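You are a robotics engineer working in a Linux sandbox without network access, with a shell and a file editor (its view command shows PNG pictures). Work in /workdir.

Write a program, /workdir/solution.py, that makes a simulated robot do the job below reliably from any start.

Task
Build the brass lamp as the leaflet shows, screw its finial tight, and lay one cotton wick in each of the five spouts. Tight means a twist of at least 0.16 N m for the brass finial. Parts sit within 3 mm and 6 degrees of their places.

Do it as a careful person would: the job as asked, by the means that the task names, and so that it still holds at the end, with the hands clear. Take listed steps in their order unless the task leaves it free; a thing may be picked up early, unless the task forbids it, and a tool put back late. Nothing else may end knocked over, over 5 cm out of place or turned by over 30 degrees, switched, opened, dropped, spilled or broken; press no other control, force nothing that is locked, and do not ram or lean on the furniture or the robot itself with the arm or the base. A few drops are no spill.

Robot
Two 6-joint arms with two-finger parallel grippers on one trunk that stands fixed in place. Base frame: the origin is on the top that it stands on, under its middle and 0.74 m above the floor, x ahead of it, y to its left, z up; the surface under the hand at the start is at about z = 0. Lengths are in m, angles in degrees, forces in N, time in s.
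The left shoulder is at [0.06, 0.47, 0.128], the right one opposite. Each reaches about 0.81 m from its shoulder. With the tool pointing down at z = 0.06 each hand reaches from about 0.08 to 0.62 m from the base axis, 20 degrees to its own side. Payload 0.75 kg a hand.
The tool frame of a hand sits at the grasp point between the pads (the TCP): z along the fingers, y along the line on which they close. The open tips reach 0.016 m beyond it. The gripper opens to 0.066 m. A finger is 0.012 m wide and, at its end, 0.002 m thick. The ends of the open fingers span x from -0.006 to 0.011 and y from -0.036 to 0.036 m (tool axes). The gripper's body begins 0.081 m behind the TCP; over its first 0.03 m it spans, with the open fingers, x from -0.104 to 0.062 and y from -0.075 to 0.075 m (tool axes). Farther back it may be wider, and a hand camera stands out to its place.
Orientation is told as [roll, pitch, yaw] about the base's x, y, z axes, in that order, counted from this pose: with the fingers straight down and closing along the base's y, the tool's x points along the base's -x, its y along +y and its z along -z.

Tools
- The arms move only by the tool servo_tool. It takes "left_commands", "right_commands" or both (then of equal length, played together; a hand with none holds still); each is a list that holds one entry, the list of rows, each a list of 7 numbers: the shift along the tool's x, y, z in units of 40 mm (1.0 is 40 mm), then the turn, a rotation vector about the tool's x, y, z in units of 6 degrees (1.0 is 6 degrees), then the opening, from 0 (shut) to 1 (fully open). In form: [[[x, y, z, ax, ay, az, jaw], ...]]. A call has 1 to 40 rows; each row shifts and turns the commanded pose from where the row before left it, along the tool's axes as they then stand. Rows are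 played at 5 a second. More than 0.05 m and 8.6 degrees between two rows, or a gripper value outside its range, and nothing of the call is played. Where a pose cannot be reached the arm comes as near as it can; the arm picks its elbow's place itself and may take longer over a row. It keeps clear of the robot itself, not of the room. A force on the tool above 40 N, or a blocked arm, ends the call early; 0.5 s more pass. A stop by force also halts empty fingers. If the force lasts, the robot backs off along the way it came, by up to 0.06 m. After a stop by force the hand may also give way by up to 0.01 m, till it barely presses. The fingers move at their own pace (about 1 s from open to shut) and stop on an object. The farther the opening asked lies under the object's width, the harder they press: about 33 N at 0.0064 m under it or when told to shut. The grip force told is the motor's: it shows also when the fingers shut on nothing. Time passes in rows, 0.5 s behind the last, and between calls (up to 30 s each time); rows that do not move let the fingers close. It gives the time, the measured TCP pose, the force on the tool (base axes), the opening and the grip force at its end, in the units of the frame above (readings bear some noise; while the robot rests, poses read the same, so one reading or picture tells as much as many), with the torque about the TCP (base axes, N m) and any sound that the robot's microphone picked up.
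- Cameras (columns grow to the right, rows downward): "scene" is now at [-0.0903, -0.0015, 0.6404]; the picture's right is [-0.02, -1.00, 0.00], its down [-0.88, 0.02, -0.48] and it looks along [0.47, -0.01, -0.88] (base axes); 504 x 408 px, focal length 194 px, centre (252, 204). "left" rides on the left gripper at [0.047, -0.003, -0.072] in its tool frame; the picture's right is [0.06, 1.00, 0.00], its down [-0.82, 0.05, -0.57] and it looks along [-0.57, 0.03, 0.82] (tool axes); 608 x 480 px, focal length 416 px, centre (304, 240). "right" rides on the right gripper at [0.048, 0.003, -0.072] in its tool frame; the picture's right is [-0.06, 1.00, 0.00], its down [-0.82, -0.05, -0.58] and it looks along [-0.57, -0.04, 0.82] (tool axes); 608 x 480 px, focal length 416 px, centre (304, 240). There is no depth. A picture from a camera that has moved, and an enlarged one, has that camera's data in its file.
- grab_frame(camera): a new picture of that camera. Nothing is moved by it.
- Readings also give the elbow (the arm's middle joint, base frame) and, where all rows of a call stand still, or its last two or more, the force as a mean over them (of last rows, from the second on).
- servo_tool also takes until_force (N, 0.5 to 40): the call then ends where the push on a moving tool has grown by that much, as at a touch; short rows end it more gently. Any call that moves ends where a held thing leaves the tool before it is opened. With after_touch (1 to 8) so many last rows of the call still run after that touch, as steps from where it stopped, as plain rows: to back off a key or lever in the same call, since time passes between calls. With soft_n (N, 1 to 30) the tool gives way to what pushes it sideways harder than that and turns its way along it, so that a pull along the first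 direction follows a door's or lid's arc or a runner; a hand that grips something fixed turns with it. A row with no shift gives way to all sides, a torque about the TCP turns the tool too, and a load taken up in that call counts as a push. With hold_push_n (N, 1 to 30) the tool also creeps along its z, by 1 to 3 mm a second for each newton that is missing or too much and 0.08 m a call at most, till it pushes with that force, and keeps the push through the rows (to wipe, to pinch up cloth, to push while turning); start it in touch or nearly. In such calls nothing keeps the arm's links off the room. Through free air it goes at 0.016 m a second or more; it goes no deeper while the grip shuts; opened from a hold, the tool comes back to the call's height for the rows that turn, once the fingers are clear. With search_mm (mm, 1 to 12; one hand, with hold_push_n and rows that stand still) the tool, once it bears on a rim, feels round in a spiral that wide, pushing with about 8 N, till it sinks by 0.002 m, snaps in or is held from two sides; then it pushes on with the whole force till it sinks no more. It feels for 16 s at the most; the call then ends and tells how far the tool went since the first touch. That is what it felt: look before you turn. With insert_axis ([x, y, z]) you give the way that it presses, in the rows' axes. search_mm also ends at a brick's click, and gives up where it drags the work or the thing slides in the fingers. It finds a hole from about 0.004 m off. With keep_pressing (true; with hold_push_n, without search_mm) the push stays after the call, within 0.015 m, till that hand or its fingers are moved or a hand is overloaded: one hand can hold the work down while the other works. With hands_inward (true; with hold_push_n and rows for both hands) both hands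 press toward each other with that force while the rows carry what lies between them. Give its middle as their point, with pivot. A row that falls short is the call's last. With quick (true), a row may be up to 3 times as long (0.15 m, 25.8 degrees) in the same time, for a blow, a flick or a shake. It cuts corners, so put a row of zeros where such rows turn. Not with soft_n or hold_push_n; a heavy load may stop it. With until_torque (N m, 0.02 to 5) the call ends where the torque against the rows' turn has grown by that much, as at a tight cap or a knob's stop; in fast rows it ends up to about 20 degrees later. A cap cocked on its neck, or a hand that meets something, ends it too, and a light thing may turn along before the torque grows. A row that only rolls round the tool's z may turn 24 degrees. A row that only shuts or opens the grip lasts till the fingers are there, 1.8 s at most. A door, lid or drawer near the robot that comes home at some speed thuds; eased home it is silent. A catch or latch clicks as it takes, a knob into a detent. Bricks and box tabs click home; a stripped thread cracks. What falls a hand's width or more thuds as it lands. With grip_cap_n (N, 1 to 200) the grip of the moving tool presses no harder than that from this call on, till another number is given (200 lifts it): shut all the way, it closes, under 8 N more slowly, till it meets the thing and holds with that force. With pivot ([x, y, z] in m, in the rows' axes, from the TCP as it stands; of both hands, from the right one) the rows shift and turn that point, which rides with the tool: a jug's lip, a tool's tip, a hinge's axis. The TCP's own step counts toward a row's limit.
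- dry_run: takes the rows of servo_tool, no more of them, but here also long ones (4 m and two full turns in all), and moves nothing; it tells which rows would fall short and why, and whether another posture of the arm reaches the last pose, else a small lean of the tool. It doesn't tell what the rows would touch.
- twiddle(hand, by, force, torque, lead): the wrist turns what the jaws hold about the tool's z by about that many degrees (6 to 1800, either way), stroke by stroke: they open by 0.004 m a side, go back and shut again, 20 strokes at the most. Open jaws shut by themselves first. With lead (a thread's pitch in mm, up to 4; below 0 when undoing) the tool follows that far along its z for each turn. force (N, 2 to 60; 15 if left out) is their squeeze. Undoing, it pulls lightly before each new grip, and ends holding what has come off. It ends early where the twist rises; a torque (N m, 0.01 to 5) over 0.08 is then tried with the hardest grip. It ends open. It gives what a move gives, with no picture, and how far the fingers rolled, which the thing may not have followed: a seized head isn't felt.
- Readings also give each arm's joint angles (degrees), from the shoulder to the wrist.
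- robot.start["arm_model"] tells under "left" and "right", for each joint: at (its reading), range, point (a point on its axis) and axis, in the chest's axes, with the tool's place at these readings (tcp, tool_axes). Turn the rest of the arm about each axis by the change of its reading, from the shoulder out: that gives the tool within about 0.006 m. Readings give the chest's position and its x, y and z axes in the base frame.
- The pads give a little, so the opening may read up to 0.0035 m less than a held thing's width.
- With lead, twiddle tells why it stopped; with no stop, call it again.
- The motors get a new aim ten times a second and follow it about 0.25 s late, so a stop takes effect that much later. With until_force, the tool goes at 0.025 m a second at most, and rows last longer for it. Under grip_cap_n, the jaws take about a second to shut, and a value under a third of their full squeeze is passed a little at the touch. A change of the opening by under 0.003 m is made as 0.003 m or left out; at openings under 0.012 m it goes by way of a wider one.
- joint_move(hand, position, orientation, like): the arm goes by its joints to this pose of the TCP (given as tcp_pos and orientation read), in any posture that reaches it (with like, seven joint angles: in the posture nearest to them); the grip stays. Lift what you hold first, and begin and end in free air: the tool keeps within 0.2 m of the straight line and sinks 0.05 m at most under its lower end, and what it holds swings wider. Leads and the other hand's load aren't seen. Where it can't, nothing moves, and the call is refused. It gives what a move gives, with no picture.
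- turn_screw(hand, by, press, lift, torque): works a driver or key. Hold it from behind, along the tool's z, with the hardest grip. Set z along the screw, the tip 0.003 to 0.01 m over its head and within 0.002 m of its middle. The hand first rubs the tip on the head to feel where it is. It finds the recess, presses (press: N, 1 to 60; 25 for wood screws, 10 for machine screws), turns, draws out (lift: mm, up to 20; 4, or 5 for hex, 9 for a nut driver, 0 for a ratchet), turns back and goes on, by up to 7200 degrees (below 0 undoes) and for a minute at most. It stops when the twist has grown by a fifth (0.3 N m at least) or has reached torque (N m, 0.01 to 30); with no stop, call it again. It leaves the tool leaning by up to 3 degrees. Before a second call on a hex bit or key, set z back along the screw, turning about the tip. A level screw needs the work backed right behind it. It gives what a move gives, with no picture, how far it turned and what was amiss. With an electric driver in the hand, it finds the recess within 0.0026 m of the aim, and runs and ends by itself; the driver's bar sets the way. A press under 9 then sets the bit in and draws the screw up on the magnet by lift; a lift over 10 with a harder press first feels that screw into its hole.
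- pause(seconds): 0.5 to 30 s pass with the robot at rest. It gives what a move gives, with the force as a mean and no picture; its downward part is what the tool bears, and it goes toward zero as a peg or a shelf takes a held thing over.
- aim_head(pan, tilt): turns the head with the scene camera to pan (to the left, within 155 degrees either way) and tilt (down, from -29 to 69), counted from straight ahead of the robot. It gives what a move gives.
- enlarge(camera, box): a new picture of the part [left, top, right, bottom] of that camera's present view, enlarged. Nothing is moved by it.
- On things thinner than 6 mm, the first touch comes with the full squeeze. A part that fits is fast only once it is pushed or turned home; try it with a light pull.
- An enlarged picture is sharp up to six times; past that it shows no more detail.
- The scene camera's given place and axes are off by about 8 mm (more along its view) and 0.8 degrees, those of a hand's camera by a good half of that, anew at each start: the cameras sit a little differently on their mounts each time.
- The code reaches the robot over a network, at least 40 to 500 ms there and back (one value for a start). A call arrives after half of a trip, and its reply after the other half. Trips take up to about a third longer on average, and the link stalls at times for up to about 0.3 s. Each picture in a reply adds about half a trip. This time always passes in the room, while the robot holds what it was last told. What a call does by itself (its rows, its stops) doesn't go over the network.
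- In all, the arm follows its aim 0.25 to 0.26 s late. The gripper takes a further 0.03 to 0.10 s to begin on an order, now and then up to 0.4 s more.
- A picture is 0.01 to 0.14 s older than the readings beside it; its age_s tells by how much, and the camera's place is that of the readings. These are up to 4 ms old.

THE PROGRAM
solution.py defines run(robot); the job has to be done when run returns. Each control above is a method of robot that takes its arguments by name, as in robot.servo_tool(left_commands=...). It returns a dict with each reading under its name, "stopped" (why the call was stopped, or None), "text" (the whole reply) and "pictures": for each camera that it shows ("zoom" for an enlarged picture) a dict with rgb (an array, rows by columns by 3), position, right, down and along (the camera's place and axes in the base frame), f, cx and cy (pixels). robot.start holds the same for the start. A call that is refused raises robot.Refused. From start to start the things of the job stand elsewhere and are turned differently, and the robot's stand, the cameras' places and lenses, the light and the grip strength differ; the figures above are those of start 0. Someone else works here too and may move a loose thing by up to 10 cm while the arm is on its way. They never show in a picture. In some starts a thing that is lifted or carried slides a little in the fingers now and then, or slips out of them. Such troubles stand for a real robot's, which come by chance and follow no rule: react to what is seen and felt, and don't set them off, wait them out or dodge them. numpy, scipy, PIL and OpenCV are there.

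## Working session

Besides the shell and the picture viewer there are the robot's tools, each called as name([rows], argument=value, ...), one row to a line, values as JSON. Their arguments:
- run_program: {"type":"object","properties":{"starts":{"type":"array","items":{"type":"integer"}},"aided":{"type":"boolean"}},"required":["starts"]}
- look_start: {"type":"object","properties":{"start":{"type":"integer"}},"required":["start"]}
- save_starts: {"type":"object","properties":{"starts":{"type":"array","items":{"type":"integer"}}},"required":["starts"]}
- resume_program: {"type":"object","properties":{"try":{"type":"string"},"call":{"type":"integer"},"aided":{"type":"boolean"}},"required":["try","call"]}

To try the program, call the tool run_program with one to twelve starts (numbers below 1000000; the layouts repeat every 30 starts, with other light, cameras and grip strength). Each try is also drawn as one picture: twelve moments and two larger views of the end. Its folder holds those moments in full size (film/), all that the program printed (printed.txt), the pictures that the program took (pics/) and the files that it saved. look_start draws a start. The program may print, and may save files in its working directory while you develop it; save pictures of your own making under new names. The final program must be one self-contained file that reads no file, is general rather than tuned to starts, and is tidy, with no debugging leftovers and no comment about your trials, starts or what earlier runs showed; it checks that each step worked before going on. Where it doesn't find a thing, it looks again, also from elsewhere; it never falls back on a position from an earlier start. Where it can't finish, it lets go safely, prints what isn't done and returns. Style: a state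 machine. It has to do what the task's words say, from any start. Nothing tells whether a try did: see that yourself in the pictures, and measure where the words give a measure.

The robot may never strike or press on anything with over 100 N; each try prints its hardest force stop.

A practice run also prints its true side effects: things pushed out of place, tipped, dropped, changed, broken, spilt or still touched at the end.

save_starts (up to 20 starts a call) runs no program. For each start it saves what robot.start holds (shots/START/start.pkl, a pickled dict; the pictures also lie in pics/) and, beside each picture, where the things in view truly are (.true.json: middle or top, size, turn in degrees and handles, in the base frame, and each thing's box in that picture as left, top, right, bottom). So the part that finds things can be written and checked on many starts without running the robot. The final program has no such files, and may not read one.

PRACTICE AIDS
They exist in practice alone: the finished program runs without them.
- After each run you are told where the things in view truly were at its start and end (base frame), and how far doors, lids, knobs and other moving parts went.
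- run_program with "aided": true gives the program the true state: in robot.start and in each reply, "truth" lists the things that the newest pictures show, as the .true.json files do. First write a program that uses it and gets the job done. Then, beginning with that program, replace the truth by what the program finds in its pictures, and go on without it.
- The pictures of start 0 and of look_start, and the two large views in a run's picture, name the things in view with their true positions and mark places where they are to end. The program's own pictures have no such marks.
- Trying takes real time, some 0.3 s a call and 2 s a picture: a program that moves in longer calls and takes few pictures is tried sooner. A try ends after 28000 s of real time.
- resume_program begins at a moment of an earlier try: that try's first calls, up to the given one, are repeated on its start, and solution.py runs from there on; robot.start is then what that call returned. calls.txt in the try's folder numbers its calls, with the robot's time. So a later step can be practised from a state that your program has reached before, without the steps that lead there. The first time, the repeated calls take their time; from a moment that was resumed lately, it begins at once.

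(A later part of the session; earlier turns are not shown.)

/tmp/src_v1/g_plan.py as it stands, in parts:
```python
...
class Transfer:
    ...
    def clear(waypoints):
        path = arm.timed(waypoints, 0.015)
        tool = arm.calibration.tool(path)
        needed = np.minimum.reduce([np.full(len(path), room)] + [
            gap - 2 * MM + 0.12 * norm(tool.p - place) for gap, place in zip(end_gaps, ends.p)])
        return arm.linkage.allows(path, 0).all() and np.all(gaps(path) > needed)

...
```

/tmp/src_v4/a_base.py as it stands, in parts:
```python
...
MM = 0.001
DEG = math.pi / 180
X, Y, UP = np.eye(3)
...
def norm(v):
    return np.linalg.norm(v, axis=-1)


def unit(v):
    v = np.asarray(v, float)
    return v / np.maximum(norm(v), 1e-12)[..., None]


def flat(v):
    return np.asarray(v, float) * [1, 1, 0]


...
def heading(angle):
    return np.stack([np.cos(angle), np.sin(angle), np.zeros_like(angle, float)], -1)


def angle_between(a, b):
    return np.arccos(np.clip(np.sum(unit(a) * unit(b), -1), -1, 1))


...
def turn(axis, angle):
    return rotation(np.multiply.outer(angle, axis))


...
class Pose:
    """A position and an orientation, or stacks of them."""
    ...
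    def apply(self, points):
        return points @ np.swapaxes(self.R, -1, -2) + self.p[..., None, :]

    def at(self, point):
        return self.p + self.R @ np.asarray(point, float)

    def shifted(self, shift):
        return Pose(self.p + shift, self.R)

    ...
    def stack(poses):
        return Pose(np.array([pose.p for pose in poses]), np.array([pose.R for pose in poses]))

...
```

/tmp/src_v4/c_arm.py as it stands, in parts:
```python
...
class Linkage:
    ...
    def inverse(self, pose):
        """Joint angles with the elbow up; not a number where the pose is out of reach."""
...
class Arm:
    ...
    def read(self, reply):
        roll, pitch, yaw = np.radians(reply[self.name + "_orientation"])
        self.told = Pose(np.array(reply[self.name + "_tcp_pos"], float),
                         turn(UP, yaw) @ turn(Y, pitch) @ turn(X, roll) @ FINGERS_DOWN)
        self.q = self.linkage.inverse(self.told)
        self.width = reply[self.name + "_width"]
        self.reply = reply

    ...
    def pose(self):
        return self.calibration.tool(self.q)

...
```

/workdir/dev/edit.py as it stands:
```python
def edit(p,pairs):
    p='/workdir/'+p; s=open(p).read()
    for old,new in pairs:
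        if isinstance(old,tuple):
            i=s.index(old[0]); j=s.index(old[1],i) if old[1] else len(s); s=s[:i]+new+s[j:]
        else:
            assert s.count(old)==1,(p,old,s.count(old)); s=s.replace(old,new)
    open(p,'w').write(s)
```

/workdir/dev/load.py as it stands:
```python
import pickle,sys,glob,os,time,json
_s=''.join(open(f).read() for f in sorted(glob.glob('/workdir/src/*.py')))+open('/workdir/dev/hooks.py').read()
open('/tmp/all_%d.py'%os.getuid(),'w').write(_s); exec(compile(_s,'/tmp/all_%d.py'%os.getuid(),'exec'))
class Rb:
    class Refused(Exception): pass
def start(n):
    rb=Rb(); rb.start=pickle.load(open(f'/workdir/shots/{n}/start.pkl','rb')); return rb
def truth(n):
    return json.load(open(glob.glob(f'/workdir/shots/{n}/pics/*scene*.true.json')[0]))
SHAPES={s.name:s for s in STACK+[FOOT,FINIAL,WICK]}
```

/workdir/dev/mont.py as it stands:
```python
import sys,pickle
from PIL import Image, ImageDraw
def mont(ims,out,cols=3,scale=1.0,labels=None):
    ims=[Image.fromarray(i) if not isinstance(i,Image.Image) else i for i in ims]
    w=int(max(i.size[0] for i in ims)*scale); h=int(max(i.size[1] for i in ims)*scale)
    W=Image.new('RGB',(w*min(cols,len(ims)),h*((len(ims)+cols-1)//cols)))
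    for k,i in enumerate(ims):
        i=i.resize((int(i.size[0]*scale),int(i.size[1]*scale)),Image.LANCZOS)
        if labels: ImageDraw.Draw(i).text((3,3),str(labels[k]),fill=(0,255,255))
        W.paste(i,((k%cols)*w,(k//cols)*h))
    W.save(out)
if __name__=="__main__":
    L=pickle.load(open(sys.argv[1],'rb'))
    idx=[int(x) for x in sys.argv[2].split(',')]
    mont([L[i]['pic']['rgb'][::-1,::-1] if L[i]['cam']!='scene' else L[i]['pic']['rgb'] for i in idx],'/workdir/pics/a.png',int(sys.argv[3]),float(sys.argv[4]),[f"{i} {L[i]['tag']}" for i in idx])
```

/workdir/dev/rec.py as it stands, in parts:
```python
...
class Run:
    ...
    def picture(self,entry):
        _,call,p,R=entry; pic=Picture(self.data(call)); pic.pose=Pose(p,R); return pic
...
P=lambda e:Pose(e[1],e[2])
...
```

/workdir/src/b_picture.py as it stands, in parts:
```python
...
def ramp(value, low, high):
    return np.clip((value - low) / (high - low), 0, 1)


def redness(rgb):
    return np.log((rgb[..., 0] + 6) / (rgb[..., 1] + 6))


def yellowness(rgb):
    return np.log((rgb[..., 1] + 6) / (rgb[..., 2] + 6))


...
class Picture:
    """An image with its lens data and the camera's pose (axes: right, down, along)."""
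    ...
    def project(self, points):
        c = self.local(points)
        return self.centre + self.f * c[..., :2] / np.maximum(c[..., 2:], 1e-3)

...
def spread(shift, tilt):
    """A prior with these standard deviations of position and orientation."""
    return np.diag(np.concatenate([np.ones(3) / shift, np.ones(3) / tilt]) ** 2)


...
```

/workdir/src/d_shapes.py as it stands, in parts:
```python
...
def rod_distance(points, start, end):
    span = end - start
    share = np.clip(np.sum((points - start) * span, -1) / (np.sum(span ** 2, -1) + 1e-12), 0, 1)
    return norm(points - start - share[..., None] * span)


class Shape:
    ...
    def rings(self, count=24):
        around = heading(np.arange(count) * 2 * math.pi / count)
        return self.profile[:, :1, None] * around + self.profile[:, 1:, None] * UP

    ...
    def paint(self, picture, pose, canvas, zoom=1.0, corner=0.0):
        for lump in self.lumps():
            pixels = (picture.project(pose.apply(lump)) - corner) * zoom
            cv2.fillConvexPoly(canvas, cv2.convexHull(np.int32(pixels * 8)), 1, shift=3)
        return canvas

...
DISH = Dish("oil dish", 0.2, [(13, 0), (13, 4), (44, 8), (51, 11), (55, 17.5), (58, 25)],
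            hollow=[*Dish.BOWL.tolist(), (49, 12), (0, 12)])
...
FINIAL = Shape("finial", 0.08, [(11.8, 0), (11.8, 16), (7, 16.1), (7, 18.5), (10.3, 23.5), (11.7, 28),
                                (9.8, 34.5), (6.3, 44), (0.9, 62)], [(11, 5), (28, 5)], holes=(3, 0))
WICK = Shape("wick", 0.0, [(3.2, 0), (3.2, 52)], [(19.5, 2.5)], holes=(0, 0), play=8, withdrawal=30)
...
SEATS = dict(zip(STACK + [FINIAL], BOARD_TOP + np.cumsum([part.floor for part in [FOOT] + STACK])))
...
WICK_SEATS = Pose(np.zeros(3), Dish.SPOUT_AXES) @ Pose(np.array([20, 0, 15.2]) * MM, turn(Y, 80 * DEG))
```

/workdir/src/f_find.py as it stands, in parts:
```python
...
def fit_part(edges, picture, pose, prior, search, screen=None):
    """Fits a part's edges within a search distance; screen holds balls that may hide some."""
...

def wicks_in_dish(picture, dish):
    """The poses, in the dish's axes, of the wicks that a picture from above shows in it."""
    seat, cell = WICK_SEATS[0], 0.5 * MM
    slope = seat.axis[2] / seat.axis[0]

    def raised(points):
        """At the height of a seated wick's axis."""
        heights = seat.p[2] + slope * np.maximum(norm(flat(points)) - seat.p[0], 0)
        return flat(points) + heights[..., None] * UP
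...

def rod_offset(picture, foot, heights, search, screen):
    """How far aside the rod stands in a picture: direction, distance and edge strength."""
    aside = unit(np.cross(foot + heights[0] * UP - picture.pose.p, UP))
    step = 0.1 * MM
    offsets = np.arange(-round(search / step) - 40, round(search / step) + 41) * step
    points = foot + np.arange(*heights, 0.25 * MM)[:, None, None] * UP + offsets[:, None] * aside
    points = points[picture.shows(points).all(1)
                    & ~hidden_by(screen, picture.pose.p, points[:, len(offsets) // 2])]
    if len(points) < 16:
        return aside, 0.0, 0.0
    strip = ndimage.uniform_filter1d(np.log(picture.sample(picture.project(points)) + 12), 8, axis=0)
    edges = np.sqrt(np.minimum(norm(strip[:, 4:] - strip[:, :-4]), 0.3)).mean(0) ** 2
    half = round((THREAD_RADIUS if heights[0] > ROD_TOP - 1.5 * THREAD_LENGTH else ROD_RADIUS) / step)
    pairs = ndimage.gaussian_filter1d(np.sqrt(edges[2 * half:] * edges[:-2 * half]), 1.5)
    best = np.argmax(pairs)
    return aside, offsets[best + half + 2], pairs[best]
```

View /workdir/pics/a.png

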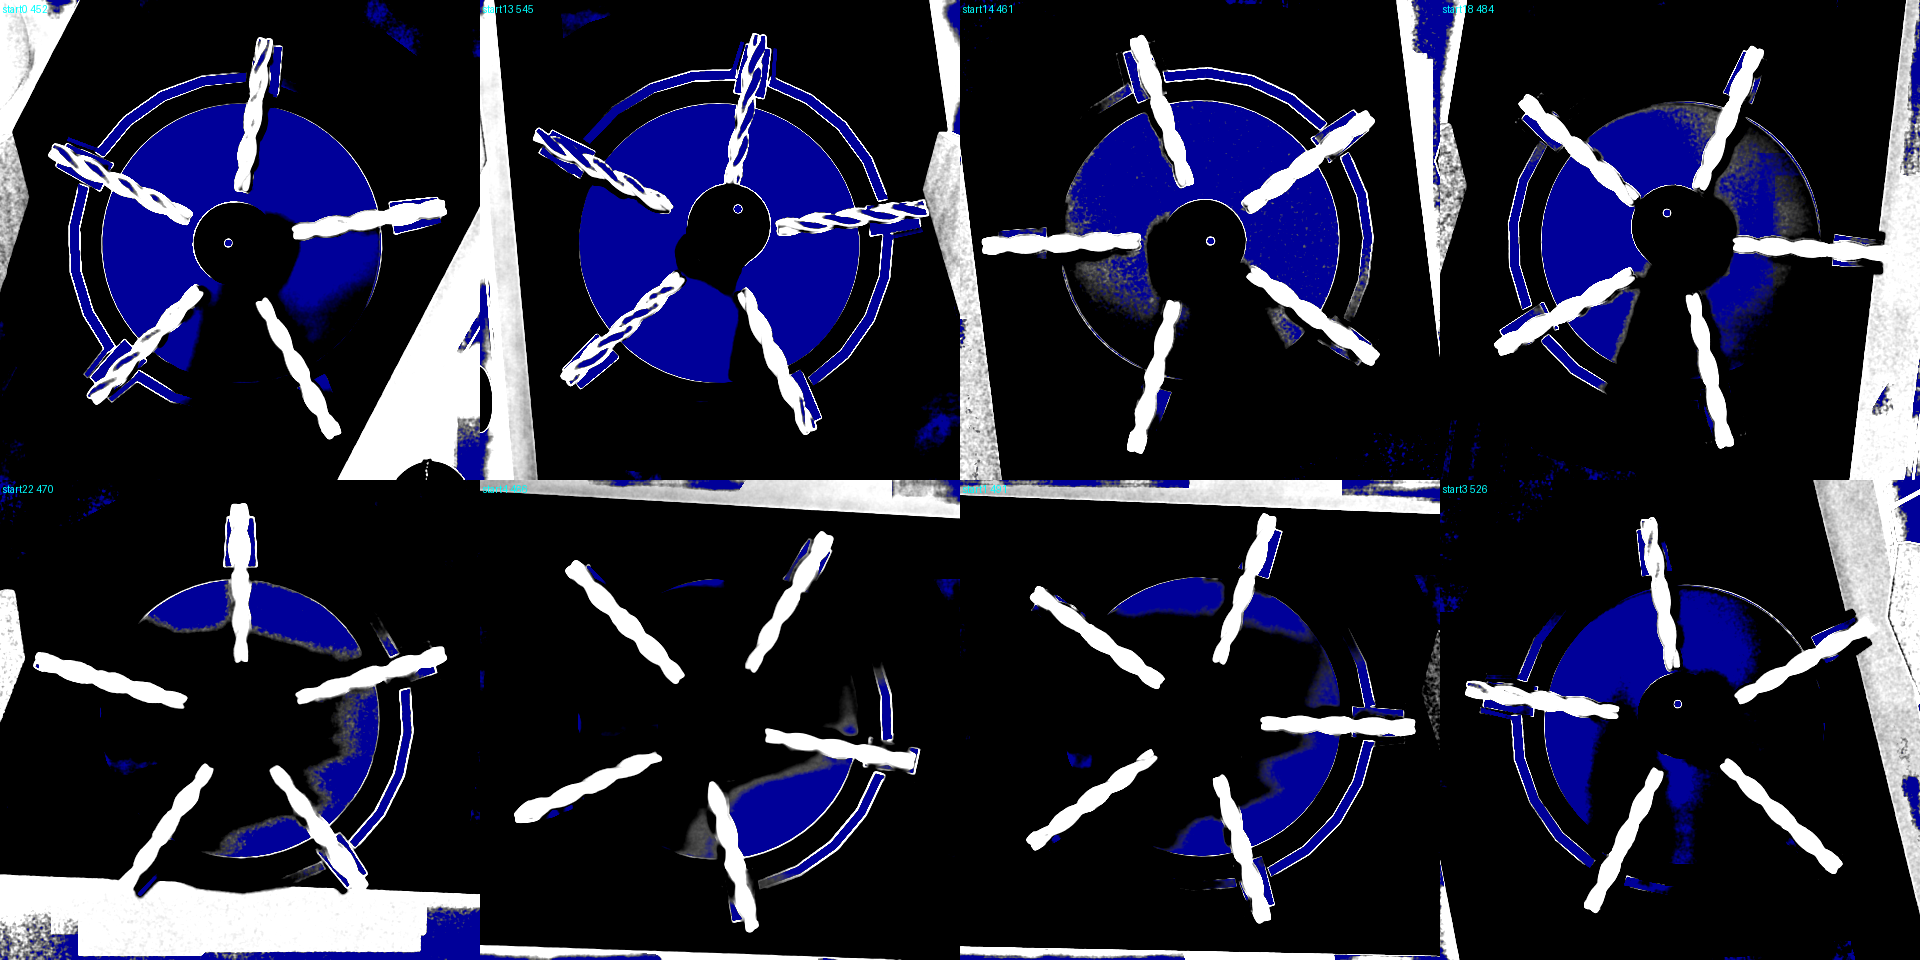

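```bash
cd /workdir; cat > /tmp/e4.py <<'EOF'
exec(open('/workdir/dev/edit.py').read())
edit('src/f_find.py',[
(('def wicks_in_dish(picture, dish):','def rod_offset('),'''def cotton_on_brass(picture):
    """For each pixel, how much it looks like cotton rather than brass or glare (0 to 1)."""
    green = picture.rgb[..., 1]
    glare = ramp(green / ndimage.maximum_filter(cv2.medianBlur(green, 5), 121), 0.94, 0.98)
    return ramp(yellowness(picture.rgb), 0.42, 0.25) * ramp(redness(picture.rgb), 0.25, 0.15) * (1 - glare)


def wicks_in_dish(picture, dish):
    """The poses, in the dish's axes, of the wicks that a picture from above shows in it."""
    seat, cell = WICK_SEATS[0], 0.5 * MM

    def square(half):
        line = np.arange(-round(half / cell), round(half / cell) + 1) * cell
        return np.stack(np.meshgrid(line, line, [0.0]), -1)[:, :, 0]

    def raised(points):
        """At the height of a seated wick's axis."""
        heights = seat.p[2] + seat.axis[2] / seat.axis[0] * np.maximum(norm(flat(points)) - seat.p[0], 0)
        return flat(points) + heights[..., None] * UP

    def template(yaw):
        along, across, _ = np.moveaxis(np.abs(square(0.032) @ turn(UP, yaw)), -1, 0)
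        beyond = (along - WICK.height * seat.axis[0] / 2) / MM
        core = ramp(across / MM, 2.7, 2.2)
        inside = core * ramp(beyond, 0.25, -0.25)
        caps = core * ramp(beyond, 4, 3.5) - inside
        flanks = (beyond < 0) * ramp(np.abs(across / MM - 4.6), 1.2, 0.7)
        return (inside - caps - flanks) / inside.sum()

    grid = raised(square(0.085))
    finial = FINIAL.paint(picture, dish.shifted((SEATS[FINIAL] - SEATS[DISH]) * UP),
                          np.zeros(picture.rgb.shape[:2], np.uint8))
    evidence = cv2.remap(np.float32((cotton_on_brass(picture) - 0.4) * (1 - finial)),
                         np.float32(picture.project(dish.apply(grid))), None, cv2.INTER_LINEAR)
    yaws = np.arange(0, 180, 1.5) * DEG
    responses = np.array([cv2.filter2D(evidence, -1, template(yaw)) for yaw in yaws])
    scores = responses.max(0) * (norm(flat(grid)) < DISH.radius)
    for _ in range(5):
        place = np.unravel_index(np.argmax(scores), scores.shape)
        log("  wick score", scores[place])  # dev
        if scores[place] < 0.42:
            return
        reach = WICK.height / 2 * heading(yaws[np.argmax(responses[:, place[0], place[1]])])
        inner, outer = sorted((raised(grid[place] + side * reach) for side in (-1, 1)), key=norm)
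        scores[rod_distance(flat(grid), flat(inner), flat(outer)) < 5 * MM] = 0
        axis = unit(outer - inner)
        yield Pose.along((inner + outer - WICK.height * axis) / 2, axis)


'''),
])
EOF
python /tmp/e4.py; cat > dev/t39.py <<'EOF'
exec(open('/workdir/dev/rec.py').read().split("if __name__")[0])
D=pickle.load(open('/tmp/tops_%s.pkl'%(sys.argv[1] if len(sys.argv)>1 else '016'),'rb')); E=[]; SC=[]
def log(*a):
    if 'wick score' in a[0]: SC.append(a[1])
for d in D:
    e=d['entry']; p=Picture(d['data']); p.pose=Pose(*e['picture'][2:]); pose=P(e['pose'])
    shift=4*MM; prior=spread(shift*np.array([1,1,0.6]),np.array([0.4*DEG,0.4*DEG,3*DEG]))
    fit=fit_part(DISH.bowl_outline,p,pose,prior,2*shift,e['screen'])
    SC.clear(); t0=time.time(); ws=list(wicks_in_dish(p,fit.pose)); dt=time.time()-t0
    tv=np.array([np.array(t['centre'][:2])-d['foot'][:2] for t in d['wicks']]); row=[]
    for w in ws:
        m=(pose.R@w.at(WICK.middle))[:2]; k=np.argmin(norm(tv-m)); seat=WICK_SEATS[np.argmin(norm(WICK_SEATS.at(WICK.middle)-w.at(WICK.middle)))]
        off=(w.at(WICK.middle)-seat.at(WICK.middle))@seat.R/MM
        row.append('%.1f/%.1f (%.1f,%.1f)'%(norm(m)/MM,norm(tv[k])/MM,off[1],angle_between(w.axis,seat.axis)/DEG)); E.append((norm(m)-norm(tv[k]))/MM)
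    print(d['tag'][4:],e['call'],'%.2f'%fit.support,np.array(SC),*row,'%.1fs'%dt)
print(np.mean(E),np.std(E),np.percentile(E,[0,5,95,100]))
EOF
OMP_NUM_THREADS=1 python dev/t39.py
```

```text
start0 452 0.94 [0.92 0.89 0.87 0.82 0.74] 46.6/46.4 (-2.3,1.5) 44.4/44.2 (0.8,0.3) 44.5/44.0 (2.0,1.5) 47.4/46.6 (1.1,0.0) 46.3/45.0 (-0.2,0.0) 1.6s
start0 455 0.93 [0.93 0.92 0.83 0.82 0.8 ] 46.2/45.0 (0.3,0.0) 44.5/44.0 (2.0,1.5) 47.8/46.6 (1.4,0.0) 43.8/44.2 (0.5,0.4) 46.2/46.4 (-2.0,1.5) 1.2s
start0 538 0.94 [0.91 0.89 0.88 0.83 0.82] 44.3/44.7 (0.6,0.3) 45.5/44.6 (2.0,1.5) 46.5/47.2 (0.7,0.0) 43.6/42.0 (-0.0,0.4) 43.1/42.1 (-1.5,1.6) 1.3s
start0 541 0.94 [0.93 0.91 0.86 0.81 0.79] 43.6/42.0 (-0.0,0.4) 45.5/44.6 (2.0,0.1) 42.8/42.1 (-1.0,1.6) 44.3/44.7 (0.6,0.3) 45.4/47.2 (0.5,0.1) 1.2s
start0 605 0.94 [0.89 0.88 0.85 0.84 0.82] 41.6/42.2 (-0.6,1.7) 44.5/43.3 (2.0,0.3) 44.5/44.3 (-1.7,1.5) 43.6/42.0 (-0.0,0.4) 44.7/45.2 (0.2,1.5) 1.5s
start0 608 0.94 [0.93 0.92 0.9  0.82 0.8 ] 43.6/42.0 (-0.0,0.4) 44.5/43.3 (1.5,0.3) 44.9/44.3 (-1.4,1.5) 44.1/45.2 (-0.1,1.5) 44.1/42.2 (-0.5,1.5) 1.4s
start0 688 0.95 [0.88 0.86 0.84 0.83 0.82] 39.9/40.8 (-1.2,1.1) 45.5/44.9 (1.0,0.1) 44.1/43.3 (-2.0,1.5) 43.6/42.0 (-0.0,0.4) 46.3/46.4 (1.8,1.5) 1.3s
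start0 691 0.94 [0.93 0.91 0.89 0.81 0.78] 43.6/42.0 (-0.0,0.4) 46.0/44.9 (0.5,0.0) 44.1/43.3 (-2.0,1.5) 45.2/46.4 (1.6,1.5) 40.6/40.8 (-1.1,1.0) 1.2s
start0 738 0.94 [0.87 0.86 0.86 0.84 0.82] 38.4/38.6 (-0.7,2.1) 45.5/44.0 (0.6,1.5) 45.5/44.9 (0.5,0.1) 44.1/43.7 (-2.0,1.5) 46.3/46.4 (1.8,1.5) 1.3s
start0 741 0.93 [0.93 0.91 0.87 0.81 0.78] 44.9/44.0 (0.9,1.5) 45.5/44.9 (0.5,1.5) 44.1/43.7 (-2.0,1.5) 45.2/46.4 (1.6,1.5) 38.8/38.6 (-1.0,2.0) 1.3s
start1 491 0.93 [0.92 0.91 0.89 0.87 0.86] 45.4/44.4 (-1.1,0.1) 47.0/46.4 (0.0,0.0) 46.0/46.0 (-1.2,0.0) 46.0/44.6 (1.2,0.0) 47.0/47.4 (-0.5,0.0) 1.7s
start1 494 0.94 [0.92 0.92 0.91 0.91 0.8 ] 46.5/47.4 (-0.7,0.0) 46.0/46.0 (-1.2,0.0) 45.4/44.4 (-1.1,0.1) 47.0/46.4 (0.0,0.0) 44.9/44.6 (1.4,0.2) 1.3s
start13 545 0.96 [0.88 0.66 0.56 0.5  0.5 ] 45.5/44.9 (-1.0,1.5) 44.4/44.4 (-0.8,1.5) 46.6/46.6 (-0.5,1.5) 46.3/44.9 (0.9,1.5) 45.7/46.0 (1.7,0.1) 1.3s
start13 548 0.94 [0.93 0.92 0.89 0.83 0.8 ] 46.8/46.0 (1.5,0.0) 46.2/44.9 (0.2,1.5) 45.5/44.9 (-1.0,0.1) 44.0/44.4 (-0.6,0.4) 46.6/46.6 (-0.5,1.5) 1.3s
start14 461 0.93 [0.91 0.87 0.84 0.84 0.84] 48.9/48.3 (-1.7,1.5) 46.5/46.1 (1.0,0.0) 46.3/45.5 (-1.6,0.0) 46.9/46.2 (-0.1,1.5) 45.4/46.5 (-0.5,1.5) 1.8s
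start18 484 0.95 [0.91 0.88 0.85 0.81 0.77] 45.9/45.9 (-0.6,0.0) 46.3/45.5 (-0.2,1.5) 46.5/45.3 (1.6,1.5) 44.5/44.4 (0.5,0.3) 44.1/45.0 (-0.1,0.4) 1.1s
start18 520 0.96 [0.91 0.88 0.86 0.81 0.77] 45.9/45.9 (-0.6,0.0) 46.3/45.5 (-0.2,1.5) 46.5/45.3 (1.6,1.5) 45.0/44.4 (0.5,0.2) 44.6/45.0 (-0.3,0.3) 1.5s
start18 555 0.96 [0.91 0.88 0.88 0.85 0.77] 45.9/45.9 (-0.6,0.0) 46.3/45.5 (-0.2,1.5) 46.5/45.3 (1.6,1.5) 44.5/44.4 (0.5,0.3) 44.6/45.0 (-0.3,0.3) 1.2s
start2 494 0.92 [0.92 0.89 0.84 0.83 0.76] 46.9/46.5 (0.1,0.0) 46.5/46.0 (-1.0,0.0) 45.5/44.0 (-0.3,0.1) 46.2/46.1 (1.9,1.5) 46.5/45.6 (0.7,0.0) 1.3s
start22 470 0.94 [0.93 0.86 0.81 0.78 0.68] 46.2/46.3 (-0.3,0.0) 47.2/45.7 (1.5,0.0) 44.5/45.5 (0.5,0.3) 47.2/46.2 (0.3,1.5) 45.2/44.2 (-0.0,0.1) 1.3s
start3 497 0.94 [0.92 0.91 0.87 0.86 0.81] 48.6/47.6 (-0.5,0.0) 45.8/45.5 (0.1,0.0) 45.5/45.1 (0.0,0.1) 49.0/48.1 (-0.4,0.0) 45.4/46.3 (-1.1,1.5) 1.1s
start3 500 0.95 [0.92 0.91 0.84 0.77 0.77] 49.0/48.1 (-0.4,0.0) 45.5/45.1 (0.0,0.1) 45.8/45.5 (0.1,1.5) 45.9/46.3 (-1.2,1.5) 48.7/47.6 (0.2,0.0) 1.1s
start3 526 0.94 [0.92 0.91 0.88 0.88 0.81] 44.7/43.4 (-0.3,0.2) 45.1/45.5 (-0.0,0.2) 45.5/45.1 (0.0,0.1) 49.0/48.1 (-0.4,0.0) 45.4/46.3 (-1.1,1.5) 1.2s
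start3 529 0.95 [0.93 0.91 0.84 0.81 0.78] 49.0/48.1 (-0.4,0.0) 45.5/45.1 (0.0,0.1) 44.4/43.4 (0.1,0.3) 45.8/45.5 (0.1,1.5) 45.9/46.3 (-1.2,1.5) 1.2s
start3 542 0.95 [0.92 0.91 0.88 0.88 0.81] 44.7/43.4 (-0.3,0.2) 45.8/45.5 (0.1,0.0) 49.0/48.1 (-0.4,0.0) 45.5/45.1 (0.0,0.1) 45.4/46.3 (-1.1,1.5) 1.2s
start3 545 0.95 [0.92 0.91 0.87 0.86 0.79] 49.0/48.1 (-0.4,0.0) 45.5/45.1 (0.0,0.1) 45.8/45.5 (0.1,1.5) 44.4/43.4 (0.1,0.3) 45.9/46.3 (-1.2,1.5) 1.2s
start3 576 0.94 [0.92 0.91 0.88 0.88 0.81] 44.3/43.4 (-0.6,0.3) 45.1/45.5 (-0.0,0.2) 49.0/48.1 (-0.4,0.0) 45.5/45.1 (0.0,0.1) 45.4/46.3 (-1.1,1.5) 1.2s
start3 579 0.95 [0.93 0.91 0.88 0.87 0.79] 49.0/48.1 (-0.4,0.0) 45.5/45.1 (0.0,0.1) 44.4/43.4 (0.1,0.3) 45.8/45.5 (0.1,1.5) 45.9/46.3 (-1.2,1.5) 1.0s
start4 466 0.92 [0.93 0.9  0.87 0.84 0.81] 46.2/46.7 (-0.3,0.0) 50.0/49.2 (-0.0,3.0) 46.9/46.5 (-0.1,0.0) 46.7/44.4 (-1.1,7.4) 42.8/40.4 (-1.0,1.6) 1.0s
start4 469 0.95 [0.92 0.9  0.9  0.88 0.82] 41.8/40.4 (-0.5,1.7) 46.8/46.7 (0.0,0.0) 46.8/44.4 (-1.6,8.9) 50.0/49.2 (-0.0,3.0) 46.2/46.5 (-0.2,0.0) 1.7s
start4 523 0.92 [0.93 0.89 0.88 0.84 0.83] 46.2/46.7 (-0.3,0.0) 44.5/44.3 (0.0,1.5) 46.9/46.5 (-0.1,0.0) 45.4/43.4 (-0.5,1.5) 44.8/43.3 (0.4,0.2) 1.6s
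start4 526 0.94 [0.93 0.91 0.9  0.85 0.82] 44.5/43.3 (0.8,0.3) 45.5/43.4 (-1.0,1.5) 46.8/46.7 (0.0,0.0) 45.0/44.3 (-0.5,0.2) 46.2/46.5 (-0.2,0.0) 1.6s
start5 575 0.93 [0.93 0.92 0.83 0.81 0.6 ] 49.0/47.8 (1.6,0.0) 47.2/47.4 (2.2,1.5) 46.0/45.1 (-1.5,0.0) 44.5/44.1 (-0.8,0.3) 46.8/45.4 (-1.5,1.5) 1.8s
start5 608 0.94 [0.94 0.93 0.81 0.8  0.78] 45.2/44.2 (0.7,0.1) 45.7/45.5 (1.7,0.1) 46.0/45.1 (-1.5,0.0) 46.4/45.6 (-1.4,3.0) 44.5/44.1 (-0.8,0.3) 1.3s
0.4793671944109761 0.7795221928448516 [-1.82 -0.92  1.64  2.41]
```

```bash
cd /workdir; cat > dev/t40.py <<'EOF'
exec(open('/workdir/dev/rec.py').read().split("if __name__")[0])
L=pickle.load(open('/tmp/lays_%s.pkl'%(sys.argv[1] if len(sys.argv)>1 else '016'),'rb')); E=[]
for d in L:
    if not d['first']: continue
    e=d['entry']; p=Picture(d['data']); p.pose=Pose(*e['picture'][2:]); pose=P(e['pose']); dish=Pose(*d['dish']); rad=d['rad']; lat=np.cross(UP,rad)
    mid=Pose(*d['load']).at(WICK.middle); row=[]
    old=(d['true']-(mid-d['bias1']-dish.p)@rad)/MM
    for shift,zs in ((1.5*MM,0.6),(2.5*MM,0.6),(2.5*MM,1.0)):
        prior=spread(shift*np.array([1,1,zs]),np.array([0.4*DEG,0.4*DEG,1*DEG]))
        fit=fit_part(DISH.bowl_outline,p,pose,prior,2*shift,e['screen'])
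        point=mid-d['bias1']
        b=(fit.pose@dish.inverse()).at(point)-point
        err=(d['true']-(mid-b-dish.p)@rad)/MM; row.append(err)
        if zs==0.6 and shift>2*MM: txt='sup %.2f n %3d  shift r %.1f l %.1f z %.1f'%(fit.support,fit.count,(b-d['bias0'])@rad/MM,(b-d['bias0'])@lat/MM,(b-d['bias0'])[2]/MM)
    print(d['tag'][4:],d['call'],'cam %3.0f'%(d['cam']/MM),'old %.1f'%old,'new',np.array(row),txt); E.append([old]+row)
print(np.mean(E,0),np.std(E,0))
EOF
OMP_NUM_THREADS=1 python dev/t40.py
```

```text
start0 379 cam -67 old -1.4 new [-1.11 -1.07 -1.06] sup 0.70 n 112  shift r 0.7 l -1.2 z -1.4
start0 393 cam -73 old -1.7 new [-0.66 -2.08 -2.09] sup 0.80 n 100  shift r -1.9 l 0.7 z 1.3
start0 409 cam  32 old 0.7 new [0.24 0.22 0.21] sup 0.41 n 141  shift r -0.5 l -0.2 z -1.3
start0 424 cam -73 old -0.6 new [-0.8 -0.8 -0.8] sup 0.93 n 106  shift r -0.7 l -0.8 z -0.8
start0 441 cam  32 old 0.7 new [0.61 0.62 0.62] sup 0.76 n 138  shift r -1.0 l -0.2 z 0.5
start1 418 cam  34 old -1.0 new [-0.93 -0.93 -0.93] sup 0.74 n 149  shift r 0.8 l 2.1 z 0.0
start1 434 cam  34 old 0.1 new [0.64 0.65 0.65] sup 0.64 n 148  shift r 1.4 l 0.6 z 1.4
start1 448 cam -68 old -1.3 new [-1.41 -1.42 -1.41] sup 0.87 n 114  shift r -0.9 l 0.5 z 0.1
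start1 464 cam -34 old 2.1 new [2.24 2.26 2.27] sup 0.74 n 112  shift r 0.9 l -1.2 z -1.5
start1 480 cam  63 old -0.1 new [0.25 0.26 0.26] sup 0.59 n 142  shift r 0.4 l 0.4 z 0.4
start13 475 cam  41 old -0.9 new [-0.65 -0.75 -0.77] sup 0.68 n 132  shift r 0.7 l -2.4 z -1.2
start13 490 cam  41 old -1.6 new [-1.36 -1.36 -1.36] sup 0.71 n 145  shift r 0.2 l -0.2 z 0.0
start13 504 cam  49 old 1.0 new [1.22 1.23 1.24] sup 0.57 n 113  shift r 0.6 l 0.8 z 1.0
start13 519 cam  41 old 0.5 new [0.86 0.87 0.89] sup 0.61 n 125  shift r 1.7 l -0.7 z 0.4
start13 533 cam  62 old -0.6 new [-0.46 -0.47 -0.47] sup 0.66 n 137  shift r 0.1 l 0.4 z -0.7
start14 367 cam  27 old 2.8 new [3.15 3.1  3.09] sup 0.66 n 129  shift r 0.3 l -0.0 z -0.7
start14 404 cam  26 old 1.5 new [3.42 3.42 3.42] sup 0.61 n 127  shift r 1.9 l -0.2 z 0.2
start14 417 cam -60 old 0.7 new [-0.35 -1.62 -1.61] sup 0.66 n 101  shift r -2.8 l 1.5 z 0.8
start14 432 cam -16 old 0.7 new [0.83 0.83 0.83] sup 0.82 n 105  shift r 0.2 l -1.1 z 1.1
start14 449 cam -47 old 0.2 new [0.11 0.12 0.11] sup 0.83 n 100  shift r -0.5 l -0.4 z 0.2
start18 403 cam -67 old -0.7 new [-0.96 -1.   -1.  ] sup 0.80 n 108  shift r -1.1 l -0.1 z 1.5
start18 419 cam -66 old -0.9 new [ 0.22 -1.08 -1.1 ] sup 0.76 n 109  shift r -1.0 l 0.9 z 1.9
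start18 434 cam  40 old 0.3 new [0.29 0.28 0.28] sup 0.65 n 143  shift r -1.6 l 0.0 z -0.1
start18 455 cam -67 old 0.1 new [-0.24 -0.25 -0.24] sup 0.84 n 112  shift r -1.1 l 1.6 z 1.1
start18 472 cam  31 old -0.1 new [0.18 0.18 0.18] sup 0.65 n 141  shift r 1.3 l 0.4 z -1.2
start2 425 cam  58 old 0.5 new [0.74 0.74 0.73] sup 0.81 n 129  shift r 0.7 l 1.3 z -0.7
start2 442 cam  56 old 0.1 new [0.73 0.73 0.73] sup 0.73 n 138  shift r 1.0 l 0.2 z 0.5
start2 455 cam -66 old -0.1 new [-0.6  -0.54 -0.51] sup 0.62 n 100  shift r -2.6 l 1.5 z -1.2
start2 470 cam  62 old 0.1 new [-0.33 -0.27 -0.26] sup 0.46 n 134  shift r 0.1 l -0.2 z 0.7
start2 484 cam -24 old -1.7 new [-1.9  -1.91 -1.9 ] sup 0.83 n 141  shift r -1.0 l 0.4 z 0.3
start22 393 cam -65 old 0.9 new [0.92 0.99 1.01] sup 0.65 n 109  shift r -0.2 l -0.4 z -1.3
start22 406 cam -70 old 0.9 new [0.97 0.99 1.01] sup 0.73 n  93  shift r -0.0 l 0.3 z -0.7
start22 423 cam  33 old 0.2 new [0.54 0.61 0.6 ] sup 0.56 n 146  shift r 0.2 l -2.4 z 0.2
start22 439 cam -66 old 0.5 new [0.56 0.57 0.57] sup 0.86 n 105  shift r 0.1 l 0.1 z -0.5
start22 460 cam -22 old -1.4 new [-1.58 -1.58 -1.58] sup 0.89 n 126  shift r -0.1 l 0.4 z 0.1
start3 416 cam -57 old -0.4 new [0.35 1.71 2.47] sup 0.42 n  84  shift r 3.5 l -0.9 z -2.7
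start3 432 cam -60 old -0.5 new [0.49 0.92 1.25] sup 0.42 n  85  shift r 0.9 l 0.1 z -1.4
start3 454 cam  47 old 2.3 new [2.51 2.52 2.52] sup 0.64 n 130  shift r 0.5 l -0.4 z -0.1
start3 470 cam -41 old 0.1 new [0.1  0.11 0.11] sup 0.75 n  94  shift r -0.5 l 0.4 z -0.3
start3 486 cam  47 old 2.0 new [2.12 2.13 2.13] sup 0.58 n 125  shift r -0.1 l 0.7 z 0.9
start4 381 cam -65 old 0.5 new [0.88 0.9  0.91] sup 0.51 n 104  shift r -0.1 l -3.4 z -0.8
start4 397 cam  26 old 3.3 new [3.65 3.65 3.66] sup 0.67 n 124  shift r 0.4 l 0.1 z 0.6
start4 415 cam -59 old 0.8 new [1.16 1.19 1.21] sup 0.79 n 101  shift r 1.2 l 0.2 z -1.6
start4 429 cam -39 old -0.2 new [-1.17 -1.17 -1.17] sup 0.68 n 124  shift r -1.0 l 3.5 z -1.2
start4 452 cam  72 old -5.1 new [-0.86 -0.68 -0.68] sup 0.61 n 153  shift r 4.4 l 2.7 z -0.3
start5 501 cam  74 old -1.0 new [-0.71 -0.71 -0.71] sup 0.81 n 148  shift r 0.4 l 0.1 z 0.0
start5 519 cam -61 old -0.4 new [1.28 3.54 3.52] sup 0.35 n  79  shift r 4.9 l -0.4 z 0.6
start5 536 cam  37 old 1.8 new [2.11 2.11 2.13] sup 0.56 n 121  shift r 1.1 l -2.4 z 1.1
start5 550 cam -40 old -1.2 new [-1.31 -1.31 -1.31] sup 0.67 n 108  shift r -1.0 l 1.0 z 0.9
start5 563 cam  50 old 2.7 new [3.03 3.   3.  ] sup 0.54 n 129  shift r 1.1 l 1.3 z -0.4
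[0.1  0.38 0.39 0.41] [1.39 1.33 1.48 1.5 ]
```

```bash
cd /workdir; cat > dev/t41.py <<'EOF'
exec(open('/workdir/dev/rec.py').read().split("if __name__")[0])
L=pickle.load(open('/tmp/lays_016.pkl','rb')); ims=[];labs=[]
want=[(14,367),(14,404),(4,397),(3,454),(5,563),(1,464),(13,490),(2,484),(18,434),(0,393)]
for s,c in want:
    d=[d for d in L if d['tag']=='016_start%d'%s and d['call']==c][0]
    e=d['entry']; p=Picture(d['data']); p.pose=Pose(*e['picture'][2:]); w=P(e['wick'])
    im=(255*(p.rgb/255)**0.7).astype(np.uint8)
    for pts in w.apply(WICK.rings(16)):
        for u in p.project(pts): cv2.circle(im,tuple(np.int32(u*8).tolist()),8,(0,255,255),-1,cv2.LINE_AA,3)
    ims.append(im[::-1,::-1][100:,190:420].copy()); labs.append('%d %d'%(s,c))
mont(ims,'/workdir/pics/a.png',5,1.5,labs)
EOF
OMP_NUM_THREADS=1 python dev/t41.py; grep -A14 "^\[35[0-9]" runs/016_start14/printed.txt | cut -c1-200 | head -50
```

```text
[350   705]    turned 2170 [-0.22 -0.64 -4.95] [6.8, -9.8, 7.7] [0.22, 0.17, 0.22] w 22.6 [([0.31, 0.105, 0.249], 176.0, 0, 0.28)] [([0.31, 0.105, 0.12], -177.0, 0, 0.229)]
[351   706] STATE screw
[352   706]   finial seen 0.76 96 [0.17 0.07 0.57] z 218.0 [315.36 116.43   0.  ]
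[354   710]    closed [-0.36 -1.08 -4.34] [7.1, -10.7, 4.2] [0.31, 0.09, -0.03] w 23.1 [([0.31, 0.105, 0.249], 176.0, 0, 0.28)] [([0.31, 0.105, 0.12], -177.0, 0, 0.229)]
[355   711]    turned 2213 [-0.47 -0.22 -4.45] [4.1, -6.2, 5.3] [-0.09, 0.06, 0.42] w 22.6 [([0.311, 0.105, 0.249], 143.0, 0, 0.28)] [([0.311, 0.105, 0.12], -177.0, 0, 0.229)]
[356   713] twists [0.05, 0.03, -0.02, 0.05, 0.22, 0.42] True
[357   715] STATE choose
[357   715] STATE find_dish
[360   723] foot again 0.83 63 [ 0.77 -2.12 -0.12]
[361   723] dish from the head [0.3  0.29 0.3  0.35 0.36 0.7  0.7  0.69 0.3  0.29 0.26 0.27] [-1.3  -1.69 -0.34] [ 0.83 -0.32 -0.21]
[361   723] STATE choose
[361   723] plan wick lay_wick left 1.73 tilt 95.00 goal [ 29.08  65.   214.23] [-72.  40.  66.  -3.  77. 111.] [-54.  16.  71.   7.  97.  62.]
[361   723] STATE pick
[363   735] close look [-2.94  0.62  0.  ] 0.21
[365   739]      settle [ 0.94 -0.38 -0.51]
[366   740] closed 5.90 6.40 33.10
[367   742] STATE lay_wick
[369   748] dish 0.50 64 [-0.94  0.72 -1.12] [-0.24 -0.5  -0.79] [ 0.71 -0.81  0.  ]
[370   750]      settle [-0.55 -0.28  1.06]
[371   752]      settle [-0.3   0.31  1.45]
[372   753]      settle [ 0.06  0.92 -1.05]
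[373   754]      settle [ 0.22 -0.12 -0.64]
```

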